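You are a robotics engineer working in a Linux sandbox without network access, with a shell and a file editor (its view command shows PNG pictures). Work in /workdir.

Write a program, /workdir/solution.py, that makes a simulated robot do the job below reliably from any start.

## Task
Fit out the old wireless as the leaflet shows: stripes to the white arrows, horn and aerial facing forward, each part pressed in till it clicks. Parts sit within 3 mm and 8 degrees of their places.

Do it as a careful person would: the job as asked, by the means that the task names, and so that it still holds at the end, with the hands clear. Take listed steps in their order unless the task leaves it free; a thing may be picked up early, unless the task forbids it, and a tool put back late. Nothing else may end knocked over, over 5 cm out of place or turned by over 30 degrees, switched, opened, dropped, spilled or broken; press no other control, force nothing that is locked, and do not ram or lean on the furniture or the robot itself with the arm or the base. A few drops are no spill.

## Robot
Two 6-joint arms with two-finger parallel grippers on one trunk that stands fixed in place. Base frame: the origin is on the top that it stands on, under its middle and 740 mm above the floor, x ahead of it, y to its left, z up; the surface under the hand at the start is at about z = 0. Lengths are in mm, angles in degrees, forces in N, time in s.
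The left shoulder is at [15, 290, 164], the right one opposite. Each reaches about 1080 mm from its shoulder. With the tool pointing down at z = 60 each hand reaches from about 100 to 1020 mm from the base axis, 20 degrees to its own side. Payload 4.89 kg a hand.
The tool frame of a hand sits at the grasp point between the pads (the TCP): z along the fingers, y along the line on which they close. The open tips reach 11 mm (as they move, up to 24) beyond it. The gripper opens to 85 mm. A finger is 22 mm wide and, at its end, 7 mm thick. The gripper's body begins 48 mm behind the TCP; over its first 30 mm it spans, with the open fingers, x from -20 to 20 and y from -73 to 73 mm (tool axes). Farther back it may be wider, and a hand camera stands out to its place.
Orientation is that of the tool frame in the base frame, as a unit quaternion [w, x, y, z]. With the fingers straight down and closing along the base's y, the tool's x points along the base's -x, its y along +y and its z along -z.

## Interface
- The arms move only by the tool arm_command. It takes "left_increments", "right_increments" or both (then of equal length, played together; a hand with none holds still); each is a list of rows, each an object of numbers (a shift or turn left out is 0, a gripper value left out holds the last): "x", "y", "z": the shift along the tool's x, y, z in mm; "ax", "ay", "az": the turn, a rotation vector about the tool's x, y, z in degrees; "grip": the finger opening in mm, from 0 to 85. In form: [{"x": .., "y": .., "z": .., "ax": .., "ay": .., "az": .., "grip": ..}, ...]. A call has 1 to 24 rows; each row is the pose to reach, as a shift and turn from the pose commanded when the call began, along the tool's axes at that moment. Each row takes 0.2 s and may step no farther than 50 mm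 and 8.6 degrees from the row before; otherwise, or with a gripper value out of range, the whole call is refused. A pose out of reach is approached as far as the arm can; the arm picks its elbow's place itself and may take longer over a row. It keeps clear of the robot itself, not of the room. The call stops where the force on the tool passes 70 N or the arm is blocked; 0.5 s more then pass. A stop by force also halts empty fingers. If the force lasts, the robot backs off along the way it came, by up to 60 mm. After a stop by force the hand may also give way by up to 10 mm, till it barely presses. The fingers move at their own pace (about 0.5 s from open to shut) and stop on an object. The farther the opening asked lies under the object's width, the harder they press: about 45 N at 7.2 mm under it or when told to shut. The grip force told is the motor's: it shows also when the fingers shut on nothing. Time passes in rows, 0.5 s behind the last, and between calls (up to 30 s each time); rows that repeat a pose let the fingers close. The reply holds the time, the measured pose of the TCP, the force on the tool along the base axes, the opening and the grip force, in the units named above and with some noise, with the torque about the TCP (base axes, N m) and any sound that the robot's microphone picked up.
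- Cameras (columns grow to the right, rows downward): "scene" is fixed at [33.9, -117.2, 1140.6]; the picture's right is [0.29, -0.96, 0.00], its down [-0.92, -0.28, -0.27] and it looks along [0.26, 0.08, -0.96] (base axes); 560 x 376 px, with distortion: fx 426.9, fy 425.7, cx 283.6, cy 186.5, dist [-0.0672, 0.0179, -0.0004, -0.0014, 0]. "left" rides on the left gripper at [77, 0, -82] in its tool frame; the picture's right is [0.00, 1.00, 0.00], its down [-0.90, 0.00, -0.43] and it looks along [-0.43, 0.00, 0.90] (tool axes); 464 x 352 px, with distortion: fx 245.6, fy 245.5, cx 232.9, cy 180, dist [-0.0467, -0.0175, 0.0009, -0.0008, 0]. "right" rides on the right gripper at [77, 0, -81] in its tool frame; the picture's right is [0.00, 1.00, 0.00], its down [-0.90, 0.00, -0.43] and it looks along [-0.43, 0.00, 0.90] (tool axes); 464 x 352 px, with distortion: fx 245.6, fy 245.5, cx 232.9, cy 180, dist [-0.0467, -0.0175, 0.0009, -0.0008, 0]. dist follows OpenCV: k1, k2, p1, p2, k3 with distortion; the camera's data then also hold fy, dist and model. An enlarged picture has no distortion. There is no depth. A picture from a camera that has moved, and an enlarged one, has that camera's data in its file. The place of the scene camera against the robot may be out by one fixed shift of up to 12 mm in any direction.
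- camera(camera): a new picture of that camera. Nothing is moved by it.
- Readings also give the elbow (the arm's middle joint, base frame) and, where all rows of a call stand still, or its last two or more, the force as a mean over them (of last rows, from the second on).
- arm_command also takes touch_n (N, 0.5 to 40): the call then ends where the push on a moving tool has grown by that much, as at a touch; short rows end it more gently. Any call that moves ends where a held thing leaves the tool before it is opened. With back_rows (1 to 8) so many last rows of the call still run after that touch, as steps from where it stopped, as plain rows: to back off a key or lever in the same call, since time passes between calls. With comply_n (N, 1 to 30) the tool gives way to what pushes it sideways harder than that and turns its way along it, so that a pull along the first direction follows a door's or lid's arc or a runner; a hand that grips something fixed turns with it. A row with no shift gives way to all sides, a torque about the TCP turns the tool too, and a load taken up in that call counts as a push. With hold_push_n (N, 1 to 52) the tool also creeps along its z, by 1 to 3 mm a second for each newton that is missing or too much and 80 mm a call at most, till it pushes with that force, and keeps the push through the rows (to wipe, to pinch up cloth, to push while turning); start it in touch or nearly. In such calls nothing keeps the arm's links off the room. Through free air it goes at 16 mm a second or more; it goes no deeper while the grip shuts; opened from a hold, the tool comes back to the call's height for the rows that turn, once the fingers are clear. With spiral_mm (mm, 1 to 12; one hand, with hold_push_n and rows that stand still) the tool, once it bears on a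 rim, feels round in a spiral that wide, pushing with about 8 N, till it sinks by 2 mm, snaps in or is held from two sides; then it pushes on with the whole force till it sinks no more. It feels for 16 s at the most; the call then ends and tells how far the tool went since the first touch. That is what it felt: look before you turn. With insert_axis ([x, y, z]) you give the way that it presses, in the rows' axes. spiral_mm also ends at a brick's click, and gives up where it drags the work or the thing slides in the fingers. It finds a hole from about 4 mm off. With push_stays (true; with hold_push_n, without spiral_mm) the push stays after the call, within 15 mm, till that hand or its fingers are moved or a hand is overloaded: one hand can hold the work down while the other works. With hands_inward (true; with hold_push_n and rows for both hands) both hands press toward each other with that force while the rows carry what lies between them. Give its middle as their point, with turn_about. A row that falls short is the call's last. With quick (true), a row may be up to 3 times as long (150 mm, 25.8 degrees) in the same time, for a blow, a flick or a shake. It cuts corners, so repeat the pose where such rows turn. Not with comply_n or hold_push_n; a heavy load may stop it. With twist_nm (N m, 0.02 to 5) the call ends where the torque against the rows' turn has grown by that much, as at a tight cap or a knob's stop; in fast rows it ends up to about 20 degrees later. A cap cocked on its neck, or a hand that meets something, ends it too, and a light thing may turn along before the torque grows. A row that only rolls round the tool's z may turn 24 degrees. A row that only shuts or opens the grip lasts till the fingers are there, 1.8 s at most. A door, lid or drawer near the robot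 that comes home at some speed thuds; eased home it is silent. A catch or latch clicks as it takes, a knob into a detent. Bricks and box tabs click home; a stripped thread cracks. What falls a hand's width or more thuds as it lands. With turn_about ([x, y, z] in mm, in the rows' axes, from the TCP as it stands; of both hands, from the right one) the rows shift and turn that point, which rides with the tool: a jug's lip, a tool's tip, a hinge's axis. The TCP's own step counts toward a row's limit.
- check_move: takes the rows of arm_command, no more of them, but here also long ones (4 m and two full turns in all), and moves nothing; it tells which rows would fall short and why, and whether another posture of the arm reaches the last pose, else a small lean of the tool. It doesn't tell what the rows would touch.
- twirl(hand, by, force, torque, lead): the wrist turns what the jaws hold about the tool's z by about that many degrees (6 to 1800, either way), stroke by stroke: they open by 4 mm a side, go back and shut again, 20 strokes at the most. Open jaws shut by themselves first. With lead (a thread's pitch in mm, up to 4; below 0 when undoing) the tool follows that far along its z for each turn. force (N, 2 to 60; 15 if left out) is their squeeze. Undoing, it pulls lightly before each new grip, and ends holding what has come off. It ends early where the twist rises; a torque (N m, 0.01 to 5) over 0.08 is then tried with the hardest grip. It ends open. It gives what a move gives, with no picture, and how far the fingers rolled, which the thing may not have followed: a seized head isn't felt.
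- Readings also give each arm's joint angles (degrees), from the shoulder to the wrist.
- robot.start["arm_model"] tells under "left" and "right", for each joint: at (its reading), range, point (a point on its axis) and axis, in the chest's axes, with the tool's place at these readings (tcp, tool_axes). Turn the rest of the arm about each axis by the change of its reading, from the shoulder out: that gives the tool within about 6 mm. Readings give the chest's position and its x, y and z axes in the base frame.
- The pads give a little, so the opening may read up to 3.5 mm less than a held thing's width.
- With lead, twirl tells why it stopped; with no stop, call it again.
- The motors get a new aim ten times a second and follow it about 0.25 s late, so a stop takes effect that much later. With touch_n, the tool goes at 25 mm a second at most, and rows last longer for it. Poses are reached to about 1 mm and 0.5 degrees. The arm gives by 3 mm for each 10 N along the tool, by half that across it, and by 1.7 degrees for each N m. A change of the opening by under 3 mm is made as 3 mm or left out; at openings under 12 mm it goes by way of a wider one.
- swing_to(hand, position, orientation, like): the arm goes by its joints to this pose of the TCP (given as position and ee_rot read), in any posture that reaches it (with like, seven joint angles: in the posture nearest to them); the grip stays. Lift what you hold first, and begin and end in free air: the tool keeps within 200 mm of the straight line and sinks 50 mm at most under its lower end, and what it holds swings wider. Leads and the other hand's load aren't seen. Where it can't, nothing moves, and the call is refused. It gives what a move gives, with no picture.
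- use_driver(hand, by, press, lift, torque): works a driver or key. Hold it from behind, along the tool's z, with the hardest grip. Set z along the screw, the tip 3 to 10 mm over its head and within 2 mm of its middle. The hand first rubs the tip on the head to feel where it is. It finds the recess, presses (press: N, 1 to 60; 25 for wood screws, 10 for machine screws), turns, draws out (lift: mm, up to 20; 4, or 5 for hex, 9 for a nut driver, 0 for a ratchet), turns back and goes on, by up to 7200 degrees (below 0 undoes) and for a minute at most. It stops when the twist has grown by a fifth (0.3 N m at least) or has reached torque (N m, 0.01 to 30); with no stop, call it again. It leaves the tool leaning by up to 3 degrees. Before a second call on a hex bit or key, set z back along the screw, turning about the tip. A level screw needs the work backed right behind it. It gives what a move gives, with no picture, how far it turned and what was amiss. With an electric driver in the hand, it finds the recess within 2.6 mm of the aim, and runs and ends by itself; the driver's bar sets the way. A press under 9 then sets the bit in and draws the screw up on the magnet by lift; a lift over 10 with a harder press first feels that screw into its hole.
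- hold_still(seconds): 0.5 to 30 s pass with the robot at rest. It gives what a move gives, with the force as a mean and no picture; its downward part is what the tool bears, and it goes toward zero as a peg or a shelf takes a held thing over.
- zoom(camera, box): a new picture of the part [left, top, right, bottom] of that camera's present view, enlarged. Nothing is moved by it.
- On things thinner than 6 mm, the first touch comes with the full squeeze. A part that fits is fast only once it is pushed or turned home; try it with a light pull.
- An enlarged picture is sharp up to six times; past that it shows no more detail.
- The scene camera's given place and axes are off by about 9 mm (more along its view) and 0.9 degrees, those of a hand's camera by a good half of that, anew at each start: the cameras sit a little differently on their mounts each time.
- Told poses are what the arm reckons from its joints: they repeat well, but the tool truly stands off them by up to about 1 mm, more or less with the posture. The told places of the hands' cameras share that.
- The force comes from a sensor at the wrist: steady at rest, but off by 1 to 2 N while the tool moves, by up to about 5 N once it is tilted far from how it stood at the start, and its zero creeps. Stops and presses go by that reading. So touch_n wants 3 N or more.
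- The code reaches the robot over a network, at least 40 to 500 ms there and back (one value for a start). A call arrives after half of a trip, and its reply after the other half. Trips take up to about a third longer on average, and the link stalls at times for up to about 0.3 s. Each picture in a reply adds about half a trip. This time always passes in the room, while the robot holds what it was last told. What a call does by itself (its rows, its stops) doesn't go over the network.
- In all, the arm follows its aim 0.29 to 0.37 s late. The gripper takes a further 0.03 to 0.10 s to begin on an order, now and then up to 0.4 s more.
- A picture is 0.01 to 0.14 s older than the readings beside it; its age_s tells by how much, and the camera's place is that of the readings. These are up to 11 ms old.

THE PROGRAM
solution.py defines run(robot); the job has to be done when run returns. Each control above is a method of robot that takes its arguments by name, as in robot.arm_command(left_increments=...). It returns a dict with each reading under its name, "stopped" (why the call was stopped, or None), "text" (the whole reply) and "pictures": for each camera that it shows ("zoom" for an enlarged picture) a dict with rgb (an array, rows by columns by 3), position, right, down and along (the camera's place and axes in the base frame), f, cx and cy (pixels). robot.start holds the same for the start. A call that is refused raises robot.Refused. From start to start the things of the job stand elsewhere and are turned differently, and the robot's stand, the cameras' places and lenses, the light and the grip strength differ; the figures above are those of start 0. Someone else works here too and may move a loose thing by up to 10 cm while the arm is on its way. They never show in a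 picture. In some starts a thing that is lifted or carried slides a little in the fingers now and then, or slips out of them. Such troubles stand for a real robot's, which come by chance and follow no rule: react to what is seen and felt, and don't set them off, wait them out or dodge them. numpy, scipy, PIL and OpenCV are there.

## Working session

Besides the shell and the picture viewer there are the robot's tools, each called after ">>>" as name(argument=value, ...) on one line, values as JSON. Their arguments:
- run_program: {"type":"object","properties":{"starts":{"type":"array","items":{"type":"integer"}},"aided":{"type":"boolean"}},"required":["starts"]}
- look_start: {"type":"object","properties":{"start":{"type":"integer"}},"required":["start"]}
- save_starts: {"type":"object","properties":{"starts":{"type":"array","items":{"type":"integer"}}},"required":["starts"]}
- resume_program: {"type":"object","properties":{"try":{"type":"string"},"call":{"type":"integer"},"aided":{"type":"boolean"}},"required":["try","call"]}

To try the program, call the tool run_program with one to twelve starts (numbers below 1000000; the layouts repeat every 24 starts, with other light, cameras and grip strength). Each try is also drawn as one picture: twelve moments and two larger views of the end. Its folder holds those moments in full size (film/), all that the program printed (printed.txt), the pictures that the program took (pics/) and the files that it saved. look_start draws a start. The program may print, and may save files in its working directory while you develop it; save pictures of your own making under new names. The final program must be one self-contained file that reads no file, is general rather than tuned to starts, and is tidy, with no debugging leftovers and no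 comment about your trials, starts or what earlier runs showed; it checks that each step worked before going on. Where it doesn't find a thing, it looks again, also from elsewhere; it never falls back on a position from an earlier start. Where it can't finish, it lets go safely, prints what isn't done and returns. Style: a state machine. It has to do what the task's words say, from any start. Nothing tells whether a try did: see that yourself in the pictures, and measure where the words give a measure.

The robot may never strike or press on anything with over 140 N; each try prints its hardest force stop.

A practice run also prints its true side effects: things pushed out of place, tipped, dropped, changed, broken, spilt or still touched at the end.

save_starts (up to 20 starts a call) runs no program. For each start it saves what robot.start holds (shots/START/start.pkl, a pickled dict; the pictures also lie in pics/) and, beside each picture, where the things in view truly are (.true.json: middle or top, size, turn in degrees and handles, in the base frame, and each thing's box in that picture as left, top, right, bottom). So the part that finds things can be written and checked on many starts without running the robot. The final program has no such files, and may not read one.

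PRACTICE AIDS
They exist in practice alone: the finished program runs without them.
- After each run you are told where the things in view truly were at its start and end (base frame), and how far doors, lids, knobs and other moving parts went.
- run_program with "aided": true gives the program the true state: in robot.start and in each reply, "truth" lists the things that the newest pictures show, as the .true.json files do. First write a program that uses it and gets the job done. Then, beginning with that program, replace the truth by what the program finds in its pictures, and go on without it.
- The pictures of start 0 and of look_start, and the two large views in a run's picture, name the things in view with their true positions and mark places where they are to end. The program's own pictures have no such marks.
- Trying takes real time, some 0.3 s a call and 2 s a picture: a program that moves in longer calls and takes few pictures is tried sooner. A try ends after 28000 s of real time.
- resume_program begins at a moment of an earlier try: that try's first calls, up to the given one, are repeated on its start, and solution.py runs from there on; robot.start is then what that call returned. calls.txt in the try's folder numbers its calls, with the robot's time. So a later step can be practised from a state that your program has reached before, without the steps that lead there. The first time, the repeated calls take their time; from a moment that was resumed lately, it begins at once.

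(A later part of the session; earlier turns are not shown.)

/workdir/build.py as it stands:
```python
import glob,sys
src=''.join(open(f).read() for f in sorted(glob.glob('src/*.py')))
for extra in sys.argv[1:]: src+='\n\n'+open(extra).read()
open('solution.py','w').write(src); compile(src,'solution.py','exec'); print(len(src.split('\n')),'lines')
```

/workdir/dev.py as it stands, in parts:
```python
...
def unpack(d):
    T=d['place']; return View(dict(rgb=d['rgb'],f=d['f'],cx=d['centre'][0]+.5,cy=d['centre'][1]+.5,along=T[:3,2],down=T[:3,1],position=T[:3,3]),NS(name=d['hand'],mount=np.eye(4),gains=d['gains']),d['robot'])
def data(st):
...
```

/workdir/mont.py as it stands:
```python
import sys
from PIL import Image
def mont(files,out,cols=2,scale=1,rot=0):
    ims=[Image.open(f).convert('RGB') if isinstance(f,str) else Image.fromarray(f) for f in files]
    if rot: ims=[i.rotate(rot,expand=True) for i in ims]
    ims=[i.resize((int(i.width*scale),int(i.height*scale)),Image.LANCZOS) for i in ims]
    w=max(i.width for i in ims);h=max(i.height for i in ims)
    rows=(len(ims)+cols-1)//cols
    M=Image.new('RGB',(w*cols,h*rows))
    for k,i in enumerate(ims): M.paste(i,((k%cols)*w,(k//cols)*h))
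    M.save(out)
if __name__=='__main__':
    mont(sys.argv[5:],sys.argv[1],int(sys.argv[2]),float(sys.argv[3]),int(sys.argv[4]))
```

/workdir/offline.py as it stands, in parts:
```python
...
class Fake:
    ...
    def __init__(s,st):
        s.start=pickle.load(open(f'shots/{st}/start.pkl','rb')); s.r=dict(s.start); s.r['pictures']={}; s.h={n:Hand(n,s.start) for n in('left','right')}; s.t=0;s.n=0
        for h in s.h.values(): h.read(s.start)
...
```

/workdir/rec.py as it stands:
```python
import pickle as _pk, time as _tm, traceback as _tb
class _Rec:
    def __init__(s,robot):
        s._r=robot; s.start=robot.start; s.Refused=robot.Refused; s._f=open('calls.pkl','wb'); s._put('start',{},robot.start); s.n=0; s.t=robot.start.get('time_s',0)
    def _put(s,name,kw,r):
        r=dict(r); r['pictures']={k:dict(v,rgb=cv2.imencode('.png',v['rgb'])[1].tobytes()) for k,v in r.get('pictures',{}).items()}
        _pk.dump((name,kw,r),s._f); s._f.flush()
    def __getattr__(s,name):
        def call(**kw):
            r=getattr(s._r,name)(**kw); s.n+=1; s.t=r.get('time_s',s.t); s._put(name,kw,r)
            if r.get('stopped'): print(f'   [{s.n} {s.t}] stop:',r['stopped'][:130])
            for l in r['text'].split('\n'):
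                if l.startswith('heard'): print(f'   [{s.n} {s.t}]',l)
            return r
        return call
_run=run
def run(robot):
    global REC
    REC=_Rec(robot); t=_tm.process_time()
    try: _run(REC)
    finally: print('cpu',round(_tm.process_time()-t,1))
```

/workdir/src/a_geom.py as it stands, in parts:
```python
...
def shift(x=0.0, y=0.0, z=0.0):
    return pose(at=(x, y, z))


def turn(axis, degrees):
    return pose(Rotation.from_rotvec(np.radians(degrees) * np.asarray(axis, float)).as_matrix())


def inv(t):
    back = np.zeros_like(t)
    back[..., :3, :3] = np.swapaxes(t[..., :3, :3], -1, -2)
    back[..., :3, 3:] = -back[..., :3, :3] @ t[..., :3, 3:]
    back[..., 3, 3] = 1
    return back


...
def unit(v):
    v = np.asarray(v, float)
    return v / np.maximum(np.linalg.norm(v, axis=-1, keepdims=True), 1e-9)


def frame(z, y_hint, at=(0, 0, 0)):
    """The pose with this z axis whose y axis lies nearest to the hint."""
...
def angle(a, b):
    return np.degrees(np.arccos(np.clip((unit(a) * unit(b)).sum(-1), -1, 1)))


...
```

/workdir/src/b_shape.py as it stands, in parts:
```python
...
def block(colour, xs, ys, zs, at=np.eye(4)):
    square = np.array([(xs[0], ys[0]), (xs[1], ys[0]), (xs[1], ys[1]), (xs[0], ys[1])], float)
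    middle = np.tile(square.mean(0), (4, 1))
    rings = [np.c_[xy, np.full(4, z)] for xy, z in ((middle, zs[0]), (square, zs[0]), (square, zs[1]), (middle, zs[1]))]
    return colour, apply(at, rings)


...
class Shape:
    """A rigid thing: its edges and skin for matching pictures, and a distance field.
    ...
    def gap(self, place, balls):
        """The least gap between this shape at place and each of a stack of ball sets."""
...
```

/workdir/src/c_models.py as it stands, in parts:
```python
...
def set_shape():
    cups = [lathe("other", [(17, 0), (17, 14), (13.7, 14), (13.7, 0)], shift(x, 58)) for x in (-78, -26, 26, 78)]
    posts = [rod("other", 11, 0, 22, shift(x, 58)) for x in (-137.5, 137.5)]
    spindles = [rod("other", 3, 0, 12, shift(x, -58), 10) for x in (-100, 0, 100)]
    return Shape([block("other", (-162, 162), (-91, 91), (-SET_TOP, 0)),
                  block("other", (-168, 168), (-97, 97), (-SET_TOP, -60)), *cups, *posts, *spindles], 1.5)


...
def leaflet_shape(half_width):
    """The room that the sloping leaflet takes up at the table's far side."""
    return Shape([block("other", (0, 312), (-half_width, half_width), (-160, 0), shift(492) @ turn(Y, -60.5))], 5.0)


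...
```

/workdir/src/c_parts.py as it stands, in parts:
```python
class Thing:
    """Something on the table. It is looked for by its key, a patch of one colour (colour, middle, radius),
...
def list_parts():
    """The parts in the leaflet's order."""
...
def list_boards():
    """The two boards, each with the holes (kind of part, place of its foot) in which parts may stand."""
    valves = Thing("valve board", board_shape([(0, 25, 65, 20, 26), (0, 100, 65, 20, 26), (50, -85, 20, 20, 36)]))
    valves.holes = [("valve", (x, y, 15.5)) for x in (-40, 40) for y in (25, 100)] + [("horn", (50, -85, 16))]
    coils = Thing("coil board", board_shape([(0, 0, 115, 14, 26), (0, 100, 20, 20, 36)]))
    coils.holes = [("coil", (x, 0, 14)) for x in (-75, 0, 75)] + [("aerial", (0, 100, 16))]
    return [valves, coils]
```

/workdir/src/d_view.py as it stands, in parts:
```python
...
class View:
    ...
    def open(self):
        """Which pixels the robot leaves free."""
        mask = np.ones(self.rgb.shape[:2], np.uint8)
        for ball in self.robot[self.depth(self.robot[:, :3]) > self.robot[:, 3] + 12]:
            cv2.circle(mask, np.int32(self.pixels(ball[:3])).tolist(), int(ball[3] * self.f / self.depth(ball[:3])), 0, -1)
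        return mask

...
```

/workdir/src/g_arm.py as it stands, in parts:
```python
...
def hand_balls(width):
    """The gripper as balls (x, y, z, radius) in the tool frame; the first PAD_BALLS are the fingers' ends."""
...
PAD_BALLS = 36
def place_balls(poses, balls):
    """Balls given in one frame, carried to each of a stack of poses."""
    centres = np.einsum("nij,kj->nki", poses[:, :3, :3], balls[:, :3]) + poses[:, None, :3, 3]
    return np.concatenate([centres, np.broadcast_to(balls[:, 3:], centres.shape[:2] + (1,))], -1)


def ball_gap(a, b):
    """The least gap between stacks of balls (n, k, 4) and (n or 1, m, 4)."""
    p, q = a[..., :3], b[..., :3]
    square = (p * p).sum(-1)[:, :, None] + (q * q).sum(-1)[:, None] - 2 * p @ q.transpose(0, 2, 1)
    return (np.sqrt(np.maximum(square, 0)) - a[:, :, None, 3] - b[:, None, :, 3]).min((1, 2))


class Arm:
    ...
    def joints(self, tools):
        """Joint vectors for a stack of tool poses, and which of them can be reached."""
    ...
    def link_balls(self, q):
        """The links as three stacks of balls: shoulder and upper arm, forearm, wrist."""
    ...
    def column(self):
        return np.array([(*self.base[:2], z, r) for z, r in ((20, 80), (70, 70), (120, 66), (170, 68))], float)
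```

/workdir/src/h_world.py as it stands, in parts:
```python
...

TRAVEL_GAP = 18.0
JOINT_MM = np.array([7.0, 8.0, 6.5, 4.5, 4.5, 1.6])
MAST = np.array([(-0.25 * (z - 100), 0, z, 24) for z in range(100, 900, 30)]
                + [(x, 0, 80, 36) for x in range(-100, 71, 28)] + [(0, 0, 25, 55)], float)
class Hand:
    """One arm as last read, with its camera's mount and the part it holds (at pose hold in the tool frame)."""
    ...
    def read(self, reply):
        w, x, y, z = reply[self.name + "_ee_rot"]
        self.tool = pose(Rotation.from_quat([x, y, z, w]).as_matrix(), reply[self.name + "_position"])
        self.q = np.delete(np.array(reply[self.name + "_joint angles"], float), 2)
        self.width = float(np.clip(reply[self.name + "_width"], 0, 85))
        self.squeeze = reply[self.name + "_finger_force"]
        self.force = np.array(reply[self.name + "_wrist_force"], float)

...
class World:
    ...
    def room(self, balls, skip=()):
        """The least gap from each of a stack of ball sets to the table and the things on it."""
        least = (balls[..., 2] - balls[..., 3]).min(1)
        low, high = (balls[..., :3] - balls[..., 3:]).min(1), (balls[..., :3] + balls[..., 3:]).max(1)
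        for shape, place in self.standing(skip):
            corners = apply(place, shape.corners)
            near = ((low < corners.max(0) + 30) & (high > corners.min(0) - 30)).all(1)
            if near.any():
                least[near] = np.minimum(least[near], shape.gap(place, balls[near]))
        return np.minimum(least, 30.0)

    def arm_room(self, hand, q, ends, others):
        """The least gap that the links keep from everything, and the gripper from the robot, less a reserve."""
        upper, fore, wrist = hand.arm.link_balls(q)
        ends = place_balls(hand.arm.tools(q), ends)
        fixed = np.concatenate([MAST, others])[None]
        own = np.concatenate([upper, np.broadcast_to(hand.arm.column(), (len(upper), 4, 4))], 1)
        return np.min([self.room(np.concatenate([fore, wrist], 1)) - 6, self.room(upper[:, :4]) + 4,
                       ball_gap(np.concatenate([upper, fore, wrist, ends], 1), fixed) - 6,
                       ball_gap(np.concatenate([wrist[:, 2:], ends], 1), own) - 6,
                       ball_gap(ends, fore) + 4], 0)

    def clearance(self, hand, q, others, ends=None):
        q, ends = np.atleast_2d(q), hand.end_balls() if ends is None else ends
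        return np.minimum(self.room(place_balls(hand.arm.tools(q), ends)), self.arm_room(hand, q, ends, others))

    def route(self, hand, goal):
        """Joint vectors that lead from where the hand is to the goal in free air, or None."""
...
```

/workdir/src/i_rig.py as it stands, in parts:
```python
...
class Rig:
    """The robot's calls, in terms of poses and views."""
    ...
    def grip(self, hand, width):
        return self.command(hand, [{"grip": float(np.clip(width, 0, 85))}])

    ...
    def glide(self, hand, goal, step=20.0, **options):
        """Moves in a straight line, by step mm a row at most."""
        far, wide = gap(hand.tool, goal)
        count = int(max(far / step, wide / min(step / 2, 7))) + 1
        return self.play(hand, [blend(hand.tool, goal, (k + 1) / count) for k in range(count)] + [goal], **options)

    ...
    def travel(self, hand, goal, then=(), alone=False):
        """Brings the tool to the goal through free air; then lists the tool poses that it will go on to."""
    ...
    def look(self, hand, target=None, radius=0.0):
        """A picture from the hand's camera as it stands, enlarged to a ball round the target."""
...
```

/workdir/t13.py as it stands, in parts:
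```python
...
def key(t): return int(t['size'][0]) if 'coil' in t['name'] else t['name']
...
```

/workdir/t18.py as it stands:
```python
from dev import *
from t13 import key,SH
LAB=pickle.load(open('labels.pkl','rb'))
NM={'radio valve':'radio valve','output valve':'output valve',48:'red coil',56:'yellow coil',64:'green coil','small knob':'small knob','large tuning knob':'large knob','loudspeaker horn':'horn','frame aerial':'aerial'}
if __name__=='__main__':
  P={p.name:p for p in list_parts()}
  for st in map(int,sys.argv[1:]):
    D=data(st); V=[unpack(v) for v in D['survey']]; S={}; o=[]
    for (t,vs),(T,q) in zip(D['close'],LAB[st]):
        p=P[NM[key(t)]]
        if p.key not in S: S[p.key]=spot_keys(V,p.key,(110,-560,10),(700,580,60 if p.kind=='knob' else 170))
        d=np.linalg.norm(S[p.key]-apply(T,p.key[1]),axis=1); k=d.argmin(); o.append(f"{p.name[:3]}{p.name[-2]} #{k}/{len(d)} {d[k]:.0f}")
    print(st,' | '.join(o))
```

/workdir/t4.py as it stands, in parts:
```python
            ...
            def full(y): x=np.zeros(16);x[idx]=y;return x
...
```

```bash
cd /workdir; cat > src/k_plan.py <<'E'


# ---------------------------------------------------------------- planning a grasp

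DEPTHS = (5.0, 11.0, 16.0, 19.5)
HOVER = 14.0
STANDOFF = 55.0


class Plan:
    """One grasp that takes a part from where it is to a seat, with the ways by which the open hand comes and goes."""

    def __init__(self, hand, site, hold, seat, opening, way_in, way_out, cost):
        self.hand, self.site, self.hold, self.seat, self.opening = hand, site, hold, seat, opening
        self.way_in, self.way_out, self.cost = way_in, way_out, cost


def moved(tools, offsets):
    tools = tools.copy()
    tools[..., :3, 3] += offsets
    return tools


def pinch(gaps, scale):
    """A cost that grows as a gap closes, and is endless where there is none."""
    return np.where(gaps > 0, 2.0 * np.exp(-np.maximum(gaps, 0) / scale), np.inf)


def site_grasps(part, site, place):
    """Tool poses in the part's frame at which the fingers close on the site alone, and their costs."""
    level = np.cross(site.axis, place[2, :3] + (1e-3, 2e-3, 0))
    base = frame(-site.axis, level, site.at) if site.round else frame(-Z, site.axis, site.at)
    rolls = np.array([turn(Z, roll) for roll in range(0, 360, 15 if site.round else 180)])
    pitches = np.array([turn(Y, pitch) for pitch in np.arange(-180, 180, 7.5)])
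    tools = (base @ rolls[:, None, None] @ pitches[:, None] @ np.array([shift(z=-depth) for depth in DEPTHS])).reshape(-1, 4, 4)
    depths = np.resize(DEPTHS, len(tools))
    useful = (tools[:, 2, 2] < 0.05) & (tools[:, :3, 2] @ place[2, :3] < 0.05)
    tools, depths = tools[useful], depths[useful]
    balls = place_balls(tools, hand_balls(site.width))
    costs = site.cost + ((depths - 5) / 14) ** 3 + np.abs(tools[:, 2, 1]) + pinch(part.shape.gap(np.eye(4), balls[:, PAD_BALLS:]) - 1, 1.5)
    fit_well = np.isfinite(costs) & (part.shape.gap(np.eye(4), balls[:, :PAD_BALLS]) > -1.6)
    return tools[fit_well], costs[fit_well]


def free_ways(world, part, place, tools, width, opening):
    """How the hand best leaves the part at this place from each tool pose, and the cost of the tight spots on that way."""
    shut, wide = place_balls(tools, hand_balls(width)), place_balls(tools, hand_balls(opening))
    costs = pinch(np.minimum(world.room(shut, [part]), world.room(wide, [part])) - 0.8, 2.2) + pinch(world.room(wide[:, PAD_BALLS:], [part]) - 2, 4)
    ways, live = np.zeros((len(tools), 3)), np.flatnonzero(np.isfinite(costs))
    best = np.full(len(tools), np.inf)
    for extra, way in ((0.0, -tools[live, :3, 2]), (0.05, np.tile(Z, (len(live), 1)))):
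        swept = np.concatenate([wide[live] + np.c_[way * run, np.zeros(len(live))][:, None] for run in (8, 17, 27, 40, STANDOFF)], 1)
        cost = extra + pinch(world.room(swept, [part]) - 1.5, 2.2) + pinch(part.shape.gap(place, swept) - 1, 1.0)
        better = cost < best[live]
        best[live[better]], ways[live[better]] = cost[better], way[better]
    return costs + best, ways


def arm_costs(world, hand, stations, width):
    """The cost of the arm's postures at stacks of tool poses that it passes one after the other."""
    solved = [hand.arm.joints(tools) for tools in stations]
    ok = np.all([ok & (np.abs(q - solved[0][0]).max(1) < 45) for q, ok in solved], 0)
    costs = np.where(ok, 0.0, np.inf)
    if ok.any():
        gaps = np.min([world.arm_room(hand, q[ok], hand_balls(width)[PAD_BALLS:], hand.other.arm.column()) for q, _ in solved], 0)
        slack = np.min([np.minimum(q[ok] - hand.arm.range[:, 0], hand.arm.range[:, 1] - q[ok]).min(1) for q, _ in solved], 0)
        costs[ok] = 0.5 * pinch(gaps - 2, 10) + 0.5 * pinch(slack - 3, 8)
    return costs


def lean_cost(tools, scale):
    return (angle(-tools[:, :3, 2], Z) / scale) ** 2


def pick_options(world, hands, part, place):
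    """For each hand, site and opening: the grasps that can take the part from this place, their costs and ways in."""
    for site in part.sites:
        grasps, grasp_costs = site_grasps(part, site, place)
        tools = place @ grasps
        grasp_costs = grasp_costs + lean_cost(tools, 70) + 1.5 * np.abs(tools[:, 2, 1])
        wide, narrow = (free_ways(world, part, place, tools, site.width, site.width + spare) for spare in (13, 7))
        squeezed = narrow[0] + 0.7 < wide[0]
        costs, ways = grasp_costs + np.where(squeezed, narrow[0] + 0.7, wide[0]), np.where(squeezed[:, None], narrow[1], wide[1])
        live = np.flatnonzero(np.isfinite(costs))
        lifted = np.concatenate([place_balls(moved(tools[live], up * Z), hand_balls(site.width)) for up in (15, 35, STANDOFF)], 1)
        costs[live] += pinch(world.room(lifted, [part]) - 1.5, 2.2)
        for hand in hands:
            total = costs[live] + arm_costs(world, hand, [tools[live], moved(tools[live], STANDOFF * ways[live]), moved(tools[live], STANDOFF * Z)], site.width)
            good = live[np.isfinite(total)]
            yield hand, site, grasps[good], total[np.isfinite(total)], ways[good], site.width + np.where(squeezed[good], 7, 13)


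def seat_costs(world, hand, part, site, grasps, seat):
    """The cost of setting the part into the seat with each of these grasps, and the hand's ways out."""
    tools, rise = seat @ grasps, (part.plunge + HOVER) * Z
    costs, ways = lean_cost(tools, 45) + arm_costs(world, hand, [tools, moved(tools, rise)], site.width), np.zeros((len(tools), 3))
    live = np.flatnonzero(np.isfinite(costs))
    tight, ways[live] = free_ways(world, part, seat, tools[live], site.width, site.width + 7)
    coming = np.concatenate([place_balls(moved(tools[live], rise * share), hand_balls(site.width)) for share in (-0.12, 0.35, 0.7, 1.0)], 1)
    costs[live] += tight + pinch(world.room(coming, [part]) - 1, 2.2)
    live = np.flatnonzero(np.isfinite(costs))
    costs[live] += 0.3 * arm_costs(world, hand, [moved(tools[live], STANDOFF * ways[live])], site.width)
    return costs, ways


def plan_moves(world, hands, part, place, seats):
    """The best plans of each hand and site for bringing the part from its place into each of the seats, best first."""
    plans = []
    for hand, site, grasps, costs, ways_in, openings in pick_options(world, hands, part, place):
        for seat in seats if len(grasps) else ():
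            total, ways_out = seat_costs(world, hand, part, site, grasps, seat)
            total += costs + (0.0 if site.firm else 1.0)
            plans += [Plan(hand, site, inv(grasps[k]), seat, openings[k], ways_in[k], ways_out[k], total[k])
                      for k in np.argsort(total)[:3] if np.isfinite(total[k])]
    return sorted(plans, key=lambda plan: plan.cost)
E
python - <<'E'
import re
s=open('/workdir/src/h_world.py').read()
s=s.replace("""        return np.min([self.room(np.concatenate([fore, wrist], 1)) - 6, self.room(upper[:, :4]) + 4,
""","""        return np.min([self.room(np.concatenate([fore, wrist], 1)) - 6, self.room(upper[:, :4]) + 4,
                       (wrist[..., 2] - wrist[..., 3]).min(1) - LINK_FLOOR,
""").replace("TRAVEL_GAP = 18.0\n","TRAVEL_GAP = 18.0\nLINK_FLOOR = 95.0\n")
s=s.replace("""        least = (balls[..., 2] - balls[..., 3]).min(1)
""","""        least = (balls[..., 2] - balls[..., 3]).min(1)
""")
open('/workdir/src/h_world.py','w').write(s)
E
cat > t22.py <<'E'
from dev import *
from t13 import key
from t18 import NM,LAB
def scene(st,side=1):
    D=data(st); W=World(); B=list_boards(); P=list_parts(); s=pickle.load(open(f'shots/{st}/start.pkl','rb'))
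    H=[Hand(n,s) for n in('left','right')]; H[0].other,H[1].other=H[::-1]
    for h in H: h.read(s)
    W.things=[Thing('set',set_shape(),D['set']),Thing('leaflet',leaflet_shape(245),shift(y=[t for t in D['truth'] if t['name']=='leaflet'][0]['centre'][1]))]+B+P
    for b in B:
        t=[t for t in D['truth'] if t['name']==b.name][0]; b.place=shift(*t['centre'][:2])@turn(Z,t['yaw'])
    for (t,vs),(T,q) in zip(D['close'],LAB[st]):
        c=[p for p in P if p.name==NM[key(t)] and p.place is None]
        if not c: continue
        p=c[0]; p.place=T; p.truth=t
        if p.kind=='valve' and angle(T[:3,2],Z)>45: p.place=frame(T[:3,2],side*np.cross(T[:3,2],Z),T[:3,3])
    return D,W,H,P
def test(a):
    st,side=a; D,W,H,P=scene(st,side); S=D['set']; o=[]; used=[]
    for p in P:
        if p.place is None: o.append('??'); continue
        seats=[S@s for s in p.seats if not any(gap(S@s,u)[0]<5 for u in used)]
        t=time.time(); pl=plan_moves(W,H,p,p.place,seats); t=time.time()-t
        if pl:
            b=pl[0]; T1=p.place@inv(b.hold); T2=b.seat@inv(b.hold)
            o.append(f"{p.name[0]}{p.kind[0]} {b.hand.name[0]}{p.sites.index(b.site)} c{b.cost:.1f} {angle(-T1[:3,2],Z):.0f}/{angle(-T2[:3,2],Z):.0f}"); p.place=b.seat
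        else:
            n=sum(len(x[2]) for x in pick_options(W,H,p,p.place)); o.append(f"{p.name[0]}{p.kind[0]} NONE({n})"); p.place=seats[0]
        used.append(p.place)
    return f"{st} {side:+d} "+' | '.join(o)
if __name__=='__main__':
    from multiprocessing import Pool
    t=time.time()
    for r in Pool(2).imap(test,[(int(s),d) for s in sys.argv[1:] for d in(1,-1)]): print(r,flush=True)
    print(time.time()-t)
E
export OMP_NUM_THREADS=1 OPENBLAS_NUM_THREADS=1; python t22.py 0 1 2 3 4 5 6 7 8 9 10 11
```

```text
0 +1 rv r0 c4.8 30/75 | rv r0 c5.7 23/68 | rv l0 c4.9 52/38 | ov NONE(37) | rc NONE(2) | yc l1 c0.9 0/1 | gc l1 c1.0 0/0 | lk l0 c3.0 20/15 | sk l0 c3.0 7/8 | sk l0 c1.9 0/0 | hh NONE(74) | aa r1 c4.4 30/30
0 -1 rv l0 c4.6 45/60 | rv NONE(37) | rv l0 c5.6 52/38 | ov NONE(38) | rc NONE(2) | yc l1 c0.9 0/1 | gc l1 c1.0 0/0 | lk l0 c3.0 20/15 | sk l0 c3.0 7/8 | sk l0 c1.9 0/0 | hh NONE(74) | aa r1 c4.4 30/30
1 +1 rv NONE(16) | rv r0 c0.5 1/0 | rv r0 c5.2 26/60 | ov l0 c4.4 34/53 | rc NONE(16) | yc l1 c1.1 8/8 | gc l1 c0.9 0/0 | lk l0 c1.9 0/0 | sk l0 c2.0 1/0 | sk l0 c2.4 8/8 | hh r0 c4.7 33/68 | aa l1 c4.0 30/30
1 -1 rv NONE(16) | rv r0 c0.5 1/0 | rv l0 c7.4 33/53 | ov r0 c6.0 34/52 | rc NONE(16) | yc l1 c1.1 8/8 | gc l1 c0.9 0/0 | lk l0 c1.9 0/0 | sk l0 c2.0 1/0 | sk l0 c2.4 8/8 | hh r0 c4.7 33/68 | aa l1 c4.0 30/30
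2 +1 rv l0 c3.9 48/52 | rv l0 c3.4 44/45 | rv l0 c8.0 19/75 | ov l0 c4.2 36/52 | rc l0 c2.6 23/23 | yc l1 c0.9 1/0 | gc l1 c0.9 0/0 | lk l0 c2.6 22/8 | sk l0 c1.9 0/0 | sk r0 c2.1 0/0 | hh l0 c5.4 46/60 | aa l1 c4.1 30/30
2 -1 rv l0 c4.0 48/53 | rv l0 c3.6 44/45 | rv NONE(14) | ov l0 c6.6 49/38 | rc l0 c2.6 23/23 | yc l1 c0.9 1/0 | gc l1 c0.9 0/0 | lk l0 c2.6 22/8 | sk l0 c1.9 0/0 | sk r0 c2.1 0/0 | hh l0 c5.4 46/60 | aa l1 c4.1 30/30
3 +1 rv NONE(78) | rv NONE(2) | rv l0 c0.6 1/0 | ov r0 c2.9 33/53 | rc NONE(0) | yc l1 c0.9 0/0 | gc l1 c0.9 1/0 | lk l0 c1.9 0/0 | sk l0 c1.9 0/0 | sk r0 c2.3 35/0 | hh NONE(95) | aa l1 c3.5 30/30
3 -1 rv NONE(78) | rv NONE(2) | rv l0 c0.6 1/0 | ov l0 c3.6 56/30 | rc NONE(0) | yc l1 c0.9 0/0 | gc l1 c0.9 1/0 | lk l0 c1.9 0/0 | sk l0 c1.9 0/0 | sk r0 c2.3 35/0 | hh NONE(95) | aa l1 c3.5 30/30
4 +1 rv l0 c2.8 48/38 | rv l0 c6.7 30/60 | rv NONE(39) | ov NONE(32) | rc l1 c7.6 23/70 | yc l1 c0.9 1/0 | gc l1 c1.0 1/0 | lk l0 c2.8 19/8 | sk l0 c1.9 0/0 | sk r0 c2.6 7/8 | hh NONE(110) | aa l1 c3.9 30/30
4 -1 rv l0 c2.8 41/45 | rv NONE(25) | rv NONE(39) | ov NONE(32) | rc l1 c7.6 23/70 | yc l1 c0.9 1/0 | gc l1 c1.0 1/0 | lk l0 c2.8 19/8 | sk l0 c1.9 0/0 | sk r0 c2.6 7/8 | hh NONE(110) | aa l1 c3.9 30/30
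5 +1 rv r0 c0.5 0/0 | rv l0 c3.9 40/45 | rv NONE(6) | ov r0 c3.8 18/68 | rc NONE(20) | yc l1 c1.0 8/8 | gc l1 c0.9 0/0 | lk l0 c2.6 0/0 | sk l0 c1.9 0/0 | sk r0 c2.4 0/0 | hh NONE(361) | aa l1 c4.5 30/30
5 -1 rv r0 c0.5 0/0 | rv l0 c3.8 40/45 | rv NONE(6) | ov NONE(166) | rc NONE(20) | yc l1 c1.0 8/8 | gc l1 c0.9 0/0 | lk l0 c2.6 0/0 | sk l0 c1.9 0/0 | sk r0 c2.4 0/0 | hh NONE(361) | aa l1 c4.5 30/30
6 +1 rv l0 c4.3 30/60 | rv NONE(4) | rv NONE(27) | ov NONE(48) | rc NONE(16) | yc l1 c0.9 0/0 | gc l1 c0.9 0/0 | lk l0 c3.3 14/22 | sk l0 c1.9 0/0 | sk l0 c1.9 0/0 | hh NONE(137) | aa l1 c3.7 30/30
6 -1 rv r0 c4.8 30/60 | rv NONE(4) | rv NONE(27) | ov NONE(50) | rc NONE(16) | yc l1 c0.9 0/0 | gc l1 c0.9 0/0 | lk l0 c3.3 14/22 | sk l0 c1.9 0/0 | sk l0 c1.9 0/0 | hh NONE(137) | aa l1 c3.7 30/30
7 +1 rv l0 c3.7 44/45 | rv l0 c0.7 10/0 | rv NONE(14) | ov NONE(2) | rc NONE(0) | yc l1 c0.9 0/0 | gc l1 c1.0 0/0 | lk l0 c2.9 13/15 | sk l0 c1.9 0/0 | sk r0 c2.2 0/0 | hh r2 c3.2 22/22 | aa l1 c3.6 30/30
7 -1 rv l0 c3.6 37/53 | rv l0 c0.8 10/0 | rv NONE(14) | ov NONE(2) | rc NONE(0) | yc l1 c0.9 0/0 | gc l1 c1.0 0/0 | lk l0 c2.9 13/15 | sk l0 c1.9 0/0 | sk r0 c2.2 0/0 | hh r2 c3.2 22/22 | aa l1 c3.6 30/30
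8 +1 rv l0 c4.1 30/60 | rv NONE(58) | rv l0 c3.6 51/38 | ov r0 c2.8 31/53 | rc r0 c2.8 23/23 | yc l1 c1.0 8/8 | gc l1 c0.9 0/0 | lk l0 c2.6 0/0 | sk l0 c1.9 0/0 | sk l0 c1.9 0/0 | hh r0 c4.1 21/60 | aa l1 c3.6 30/30
8 -1 rv l0 c4.4 37/53 | rv NONE(58) | rv l0 c3.6 51/38 | ov l0 c3.0 54/30 | rc r0 c2.8 23/23 | yc l1 c1.0 8/8 | gc l1 c0.9 0/0 | lk l0 c2.6 0/0 | sk l0 c1.9 0/0 | sk l0 c1.9 0/0 | hh r0 c4.1 21/60 | aa l1 c3.6 30/30
9 +1 rv l0 c1.5 51/23 | rv r0 c5.1 33/53 | rv NONE(12) | ov NONE(0) | rc l1 c5.4 23/70 | yc l1 c0.9 1/0 | gc l1 c0.9 0/0 | lk l0 c1.9 0/0 | sk l0 c1.9 0/0 | sk l0 c1.9 1/0 | hh r2 c3.5 33/30 | aa l1 c3.4 30/30
9 -1 rv r0 c1.6 44/30 | rv r0 c6.5 24/68 | rv NONE(12) | ov NONE(0) | rc l1 c5.4 23/70 | yc l1 c0.9 1/0 | gc l1 c0.9 0/0 | lk l0 c1.9 0/0 | sk l0 c1.9 0/0 | sk l0 c1.9 1/0 | hh r2 c3.5 33/30 | aa l1 c3.4 30/30
10 +1 rv NONE(0) | rv NONE(48) | rv NONE(42) | ov l0 c2.4 48/38 | rc l0 c2.6 23/23 | yc l1 c0.9 0/0 | gc l1 c0.9 0/0 | lk l0 c2.8 12/15 | sk l0 c1.9 0/0 | sk l0 c2.2 1/0 | hh l0 c4.4 39/60 | aa l1 c4.2 30/30
10 -1 rv NONE(0) | rv NONE(48) | rv NONE(42) | ov l0 c3.0 40/45 | rc l0 c2.6 23/23 | yc l1 c0.9 0/0 | gc l1 c0.9 0/0 | lk l0 c2.8 12/15 | sk l0 c1.9 0/0 | sk l0 c2.2 1/0 | hh l0 c4.4 39/60 | aa l1 c4.2 30/30
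11 +1 rv NONE(18) | rv l0 c4.7 31/60 | rv r0 c0.5 0/0 | ov l0 c2.5 40/45 | rc l1 c6.0 15/75 | yc l1 c0.9 0/0 | gc l1 c0.9 1/1 | lk l0 c1.9 0/0 | sk l0 c1.9 0/0 | sk l0 c1.9 1/0 | hh r0 c4.5 38/60 | aa l1 c3.5 30/30
11 -1 rv NONE(19) | rv l0 c6.7 39/52 | rv r0 c0.5 0/0 | ov l0 c3.0 40/45 | rc l1 c6.0 15/75 | yc l1 c0.9 0/0 | gc l1 c0.9 1/1 | lk l0 c1.9 0/0 | sk l0 c1.9 0/0 | sk l0 c1.9 1/0 | hh r0 c4.5 38/60 | aa l1 c3.5 30/30
176.32473707199097
```

```bash
cd /workdir
cat > t23.py <<'E'
from t22 import *
ims=[]
for st,name,k in [(3,'radio valve',1),(3,'red coil',0),(7,'output valve',0),(7,'red coil',0),(9,'output valve',0),(0,'red coil',0),(6,'radio valve',1),(5,'radio valve',2)]:
    D,W,H,P=scene(st); p=[x for x in P if x.name==name][k]; vs=[vs for t,vs in D['close'] if t is p.truth][0]
    v=unpack(vs[0]); print(st,name,p.truth['centre'],p.truth['tilt'])
    ims.append(cv2.resize(v.rgb,(348,264),interpolation=cv2.INTER_AREA))
mont(ims,'v/a.png',4)
E
python t23.py
```

```text
3 radio valve [333.0, 318.0, 27.0] 86
3 red coil [288.0, -215.0, 20.0] 91
7 output valve [175.0, 332.0, 21.0] 100
7 red coil [449.0, -168.0, 20.0] 91
9 output valve [413.0, 437.0, 28.0] 85
0 red coil [395.0, -142.0, 20.0] 91
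6 radio valve [273.0, 427.0, 27.0] 86
5 radio valve [355.0, 363.0, 27.0] 86
```

View /workdir/v/a.png

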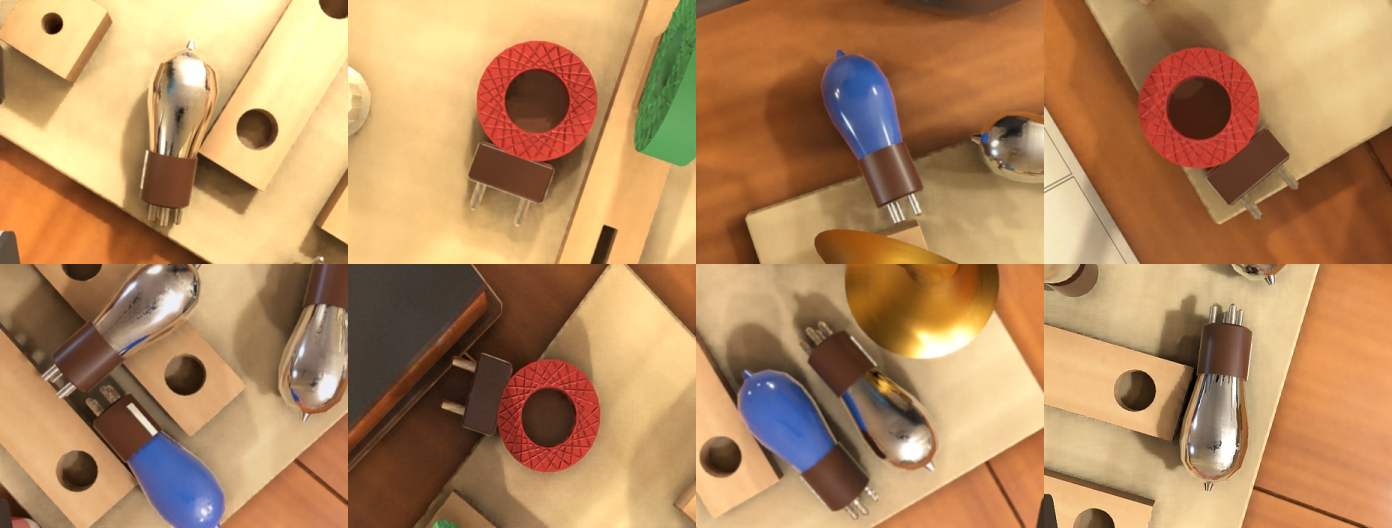

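```bash
cd /workdir; cat > b1.py <<'E'
def run(robot):
    world=World(); rig=Rig(robot,world); L,R=rig.hands
    world.things+=[Thing('unseen',Shape([block('other',(120,520),(-560,560),(0,212))],8.0),np.eye(4)),Thing('leaflet',leaflet_shape(620),np.eye(4))]
    c=np.array([360,0,400.])
    a=unit([0,1,-1.]); b=unit([0,-1,-1.])
    A=frame(a,X,c-16*a); B=frame(b,np.cross(b,X),c-11*b)
    if not R.arm.joints(A)[1][0]: A=A@turn(Z,180)
    if B[2,0]<0: B=B@turn(Z,180)
    print(R.arm.joints(A),L.arm.joints(B))
    rig.grip(R,35); rig.grip(L,46)
    rig.travel(L,B@shift(z=-130)); rig.travel(R,A,alone=True)
    print('model gap',ball_gap(L.balls(L.arm.joints(B)[0][0])[None],R.balls()[None]))
    for back in (70,40,20,10,0,-6):
        g=B@shift(z=-back); d=inv(L.tool)@g
        print(robot.check_move(left_increments=[dict(x=d[0,3],y=d[1,3],z=d[2,3])])['text'][:300])
        s=rig.glide(L,g,10,touch_n=10); print(back,s,gap(L.tool,g),gap(R.tool,A),L.force,R.force)
    rig.look(L); rig.look(R)
    for dx in (3,6,9):
        g=B@shift(x=dx); s=rig.glide(L,g,2,touch_n=10); print('dx',dx,s,gap(L.tool,g),gap(R.tool,A),L.force,R.force)
    rig.glide(L,B,3)
    r=rig.grip(L,35); print(r['text'])
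    rig.grip(R,48); s=rig.glide(R,A@shift(z=-70),10); print(s,gap(R.tool,A))
E
python build.py b1.py rec.py
```

```text
1451 lines
```

>>> run_program(starts=[0])

```text
start 0: the program crashed; ended at 3 s after 2 calls; force stops 0; side effects: none; picture: runs/009_start0/film.png
truly, at the start (base frame, mm): wireless set middle [353.0, 71.0, 47.0], turned 81.0 degrees; radio valve middle [478.0, 288.0, 22.0], turned 59.0 degrees; radio valve middle [388.0, 437.0, 27.0], turned -26.0 degrees; radio valve middle [232.0, 433.0, 27.0], turned 101.0 degrees; output valve middle [302.0, 401.0, 27.0], turned -39.0 degrees; plug-in coil middle [395.0, -142.0, 20.0], turned 22.0 degrees; plug-in coil middle [330.0, -325.0, 55.0], turned -90.0 degrees; plug-in coil middle [330.0, -175.0, 58.0], turned -90.0 degrees; small knob middle [290.0, -236.0, 23.0], turned -3.0 degrees; large tuning knob middle [181.0, -324.0, 20.0], turned 120.0 degrees; small knob middle [218.0, -160.0, 23.0], turned -106.0 degrees; loudspeaker horn middle [345.0, 306.0, 34.0], turned -89.0 degrees; frame aerial middle [430.0, -250.0, 110.0], turned -70.0 degrees; blue t-shirt middle [602.0, 96.0, 32.0], its own corners (two of the hem, then the upper outer ends) [[681.0, 100.0, 1.0], [609.0, 92.0, 1.0], [553.0, 194.0, 1.0], [657.0, 19.0, 1.0]], the middle of its top edge [518.0, 118.0, 5.0], 20% lying open; leaflet middle [596.0, -266.0, 133.0], turned -88.0 degrees; coil board middle [330.0, -250.0, 18.0], turned -90.0 degrees
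truly, at the end (base frame, mm): wireless set middle [353.0, 71.0, 47.0], turned 81.0 degrees; radio valve middle [478.0, 288.0, 22.0], turned 59.0 degrees; radio valve middle [388.0, 437.0, 27.0], turned -26.0 degrees; radio valve middle [232.0, 433.0, 27.0], turned 101.0 degrees; output valve middle [302.0, 401.0, 27.0], turned -39.0 degrees; plug-in coil middle [395.0, -142.0, 20.0], turned 22.0 degrees; plug-in coil middle [330.0, -325.0, 55.0], turned -90.0 degrees; plug-in coil middle [330.0, -175.0, 58.0], turned -90.0 degrees; small knob middle [290.0, -236.0, 23.0], turned -3.0 degrees; large tuning knob middle [181.0, -324.0, 20.0], turned 120.0 degrees; small knob middle [218.0, -160.0, 23.0], turned -106.0 degrees; loudspeaker horn middle [345.0, 306.0, 34.0], turned -89.0 degrees; frame aerial middle [430.0, -250.0, 110.0], turned -70.0 degrees; blue t-shirt middle [602.0, 96.0, 32.0], its own corners (two of the hem, then the upper outer ends) [[681.0, 100.0, 1.0], [609.0, 92.0, 1.0], [553.0, 194.0, 1.0], [657.0, 19.0, 1.0]], the middle of its top edge [518.0, 118.0, 5.0], 20% lying open; leaflet middle [596.0, -266.0, 133.0], turned -88.0 degrees; coil board middle [330.0, -250.0, 18.0], turned -90.0 degrees
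(array([[ 17.89282104, -17.63564426, 109.95461035, 109.39788109,
         47.70824423, 114.54062644]]), array([ True])) (array([[  18.39782252,  -17.2559095 ,  110.32244774,  110.58291055,
          47.85840113, -154.808338  ]]), array([ True]))
cpu 0.0
Traceback (most recent call last):
  File "solution.py", line 1449, in run
    try: _run(REC)
         ~~~~^^^^^
  File "solution.py", line 1416, in run
    rig.travel(L,B@shift(z=-130)); rig.travel(R,A,alone=True)
    ~~~~~~~~~~^^^^^^^^^^^^^^^^^^^
  File "solution.py", line 1158, in travel
    raise Setback("out of reach")
<run_path>.Setback: out of reach
```

```bash
cd /workdir; python - <<'E'
from dev import *
s=pickle.load(open('shots/0/start.pkl','rb')); L,R=[Hand(n,s) for n in('left','right')]
c=np.array([420,0,400.])
a=unit([0,1,-1.]); b=unit([0,-1,-1.])
for f in(0,180):
  A=frame(a,X,c-16*a)@turn(Z,f); B=frame(b,np.cross(b,X),c-11*b)@turn(Z,f)
  print(f,R.arm.joints(np.array([A,A@shift(z=-70)])),L.arm.joints(np.array([B,B@shift(z=-90)])),B[:3,0],A[:3,0])
E
sed -i 's/c=np.array(\[360,0,400.\])/c=np.array([420,0,400.])/; s/shift(z=-130)/shift(z=-90)/' b1.py; python build.py b1.py rec.py
```

```text
0 (array([[ 15.33, -10.56, 104.19, 108.45,  47.01, 111.2 ],
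       [  8.33, -14.34,  98.2 ,  92.11,  45.6 , 101.7 ]]), array([ True,  True])) (array([[  15.78,  -10.22,  104.54,  109.53,   47.12, -158.21],
       [   6.72,  -14.86,   96.61,   88.43,   45.39, -170.54]]), array([ True,  True])) [1. 0. 0.] [0.   0.71 0.71]
180 (array([[ 15.33, -10.56, 104.19, 108.45,  47.01, -68.8 ],
       [  8.33, -14.34,  98.2 ,  92.11,  45.6 , -78.3 ]]), array([ True,  True])) (array([[ 15.78, -10.22, 104.54, 109.53,  47.12,  21.79],
       [  6.72, -14.86,  96.61,  88.43,  45.39,   9.46]]), array([ True,  True])) [-1. -0.  0.] [ 0.   -0.71 -0.71]
1451 lines
```

>>> run_program(starts=[0], aided=true)

```text
start 0: the program crashed; ended at 6 s after 3 calls; force stops 0; side effects: none; picture: runs/010_start0/film.png
truly, at the start (base frame, mm): wireless set middle [353.0, 71.0, 47.0], turned 81.0 degrees; radio valve middle [478.0, 288.0, 22.0], turned 59.0 degrees; radio valve middle [388.0, 437.0, 27.0], turned -26.0 degrees; radio valve middle [232.0, 433.0, 27.0], turned 101.0 degrees; output valve middle [302.0, 401.0, 27.0], turned -39.0 degrees; plug-in coil middle [395.0, -142.0, 20.0], turned 22.0 degrees; plug-in coil middle [330.0, -325.0, 55.0], turned -90.0 degrees; plug-in coil middle [330.0, -175.0, 58.0], turned -90.0 degrees; small knob middle [290.0, -236.0, 23.0], turned -3.0 degrees; large tuning knob middle [181.0, -324.0, 20.0], turned 120.0 degrees; small knob middle [218.0, -160.0, 23.0], turned -106.0 degrees; loudspeaker horn middle [345.0, 306.0, 34.0], turned -89.0 degrees; frame aerial middle [430.0, -250.0, 110.0], turned -70.0 degrees; blue t-shirt middle [602.0, 96.0, 32.0], its own corners (two of the hem, then the upper outer ends) [[681.0, 100.0, 1.0], [609.0, 92.0, 1.0], [553.0, 194.0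, 1.0], [657.0, 19.0, 1.0]], the middle of its top edge [518.0, 118.0, 5.0], 20% lying open; leaflet middle [596.0, -266.0, 133.0], turned -88.0 degrees; coil board middle [330.0, -250.0, 18.0], turned -90.0 degrees
truly, at the end (base frame, mm): wireless set middle [353.0, 71.0, 47.0], turned 81.0 degrees; radio valve middle [478.0, 288.0, 22.0], turned 59.0 degrees; radio valve middle [388.0, 437.0, 27.0], turned -26.0 degrees; radio valve middle [232.0, 433.0, 27.0], turned 101.0 degrees; output valve middle [302.0, 401.0, 27.0], turned -39.0 degrees; plug-in coil middle [395.0, -142.0, 20.0], turned 22.0 degrees; plug-in coil middle [330.0, -325.0, 55.0], turned -90.0 degrees; plug-in coil middle [330.0, -175.0, 58.0], turned -90.0 degrees; small knob middle [290.0, -236.0, 23.0], turned -3.0 degrees; large tuning knob middle [181.0, -324.0, 20.0], turned 120.0 degrees; small knob middle [218.0, -160.0, 23.0], turned -106.0 degrees; loudspeaker horn middle [345.0, 306.0, 34.0], turned -89.0 degrees; frame aerial middle [430.0, -250.0, 110.0], turned -70.0 degrees; blue t-shirt middle [602.0, 96.0, 32.0], its own corners (two of the hem, then the upper outer ends) [[681.0, 100.0, 1.0], [609.0, 92.0, 1.0], [553.0, 194.0, 1.0], [657.0, 19.0, 1.0]], the middle of its top edge [518.0, 118.0, 5.0], 20% lying open; leaflet middle [596.0, -266.0, 133.0], turned -88.0 degrees; coil board middle [330.0, -250.0, 18.0], turned -90.0 degrees
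(array([[ 15.3347468 , -10.55521081, 104.18859256, 108.4465858 ,
         47.00521334, 111.19664303]]), array([ True])) (array([[  15.78269395,  -10.21963818,  104.53621857,  109.53235223,
          47.12126126, -158.2123835 ]]), array([ True]))
cpu 1.7
Traceback (most recent call last):
  File "solution.py", line 1449, in run
    try: _run(REC)
         ~~~~^^^^^
  File "solution.py", line 1416, in run
    rig.travel(L,B@shift(z=-90)); rig.travel(R,A,alone=True)
    ~~~~~~~~~~^^^^^^^^^^^^^^^^^^
  File "solution.py", line 1176, in travel
    raise Setback("no way there")
<run_path>.Setback: no way there
```

```bash
cd /workdir; sed -i 's/    if not R.arm.joints(A)\[1\]\[0\]: A=A@turn(Z,180)/    A=A@turn(Z,180)/; s/    if B\[2,0\]<0: B=B@turn(Z,180)/    B=B@turn(Z,180)/' b1.py; python - <<'E'
from dev import *
s=pickle.load(open('shots/0/start.pkl','rb')); L,R=[Hand(n,s) for n in('left','right')]
for h in(L,R): h.read(s)
R.width=35;L.width=46
c=np.array([420,0,400.])
a=unit([0,1,-1.]); b=unit([0,-1,-1.])
for f in(0,180):
 for g in(0,180):
  A=frame(a,X,c-16*a)@turn(Z,f); B=frame(b,np.cross(b,X),c-11*b)@turn(Z,g)
  print(f,g,[ball_gap(R.balls(R.arm.joints(A)[0][0])[None],L.balls(L.arm.joints(B@shift(z=-k))[0][0])[None]) for k in(0,20,50,90)])
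E
python build.py b1.py rec.py
```

```text
0 0 [array([5.64]), array([6.62]), array([25.02]), array([45.37])]
0 180 [array([5.64]), array([6.62]), array([25.02]), array([45.37])]
180 0 [array([5.64]), array([6.62]), array([27.02]), array([64.35])]
180 180 [array([5.64]), array([6.62]), array([27.02]), array([64.35])]
1451 lines
```

```bash
cd /workdir; cat > t24.py <<'E'
from offline import *
robot=Fake(0); world=World(); rig=Rig(robot,world); L,R=rig.hands
world.things+=[Thing('unseen',Shape([block('other',(120,520),(-560,560),(0,212))],8.0),np.eye(4)),Thing('leaflet',leaflet_shape(620),np.eye(4))]
c=np.array([420,0,400.]); a=unit([0,1,-1.]); b=unit([0,-1,-1.])
A=frame(a,X,c-16*a)@turn(Z,180); B=frame(b,np.cross(b,X),c-11*b)@turn(Z,180)
rig.grip(R,35); rig.grip(L,46); rig.travel(L,B@shift(z=-90))
q=R.arm.joints(A)[0]; print(world.clearance(R,np.array([R.q,q[0]]),L.balls())); print(world.route(R,q[0]))
E
python t24.py
```

```text
Traceback (most recent call last):
  File "/workdir/t24.py", line 6, in <module>
    rig.grip(R,35); rig.grip(L,46); rig.travel(L,B@shift(z=-90))
                                    ~~~~~~~~~~^^^^^^^^^^^^^^^^^^
  File "/workdir/src/i_rig.py", line 126, in travel
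    raise Setback("no way there")
dev.Setback: no way there
```

```bash
cd /workdir; cat > t24.py <<'E'
from offline import *
robot=Fake(0); world=World(); rig=Rig(robot,world); L,R=rig.hands
world.things+=[Thing('unseen',Shape([block('other',(120,520),(-560,560),(0,212))],8.0),np.eye(4)),Thing('leaflet',leaflet_shape(620),np.eye(4))]
c=np.array([420,0,400.]); a=unit([0,1,-1.]); b=unit([0,-1,-1.])
A=frame(a,X,c-16*a)@turn(Z,180); B=frame(b,np.cross(b,X),c-11*b)@turn(Z,180)
rig.grip(R,35); rig.grip(L,46)
q=L.arm.joints(B@shift(z=-90))[0][0]; Q=np.linspace(L.q,q,8); print(Q,world.clearance(L,Q,R.balls())); print(world.route(L,q))
up,fo,wr=L.arm.link_balls(Q); print(world.room(up[:,:4]),world.room(np.concatenate([fo,wr],1)))
E
python t24.py
```

```text
[[ 19.11   9.98  84.5   94.59  90.04  19.11]
 [ 17.34   6.43  86.23  93.71  83.66  17.73]
 [ 15.57   2.89  87.96  92.83  77.28  16.35]
 [ 13.8   -0.66  89.69  91.95  70.9   14.97]
 [ 12.03  -4.21  91.42  91.07  64.53  13.6 ]
 [ 10.26  -7.76  93.15  90.19  58.15  12.22]
 [  8.49 -11.31  94.88  89.31  51.77  10.84]
 [  6.72 -14.86  96.61  88.43  45.39   9.46]] [10.82  9.94  9.05  8.16  7.25  6.34  5.43  4.51]
None
[6.82 5.94 5.05 4.16 3.25 2.34 1.43 0.51] [30. 30. 30. 30. 30. 30. 30. 30.]
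```

```bash
cd /workdir; sed -i 's/self.room(upper\[:, :4\]) + 4,/5 * self.room(upper[:, :4]),/' src/h_world.py; sed -i 's/(120,520)/(150,520)/' b1.py t24.py; python t24.py | tail -2;  python build.py b1.py rec.py
```

```text
[array([  6.72, -14.86,  96.61,  88.43,  45.39,   9.46])]
[30. 30. 30. 30. 30. 30. 30. 30.] [30. 30. 30. 30. 30. 30. 30. 30.]
1451 lines
```

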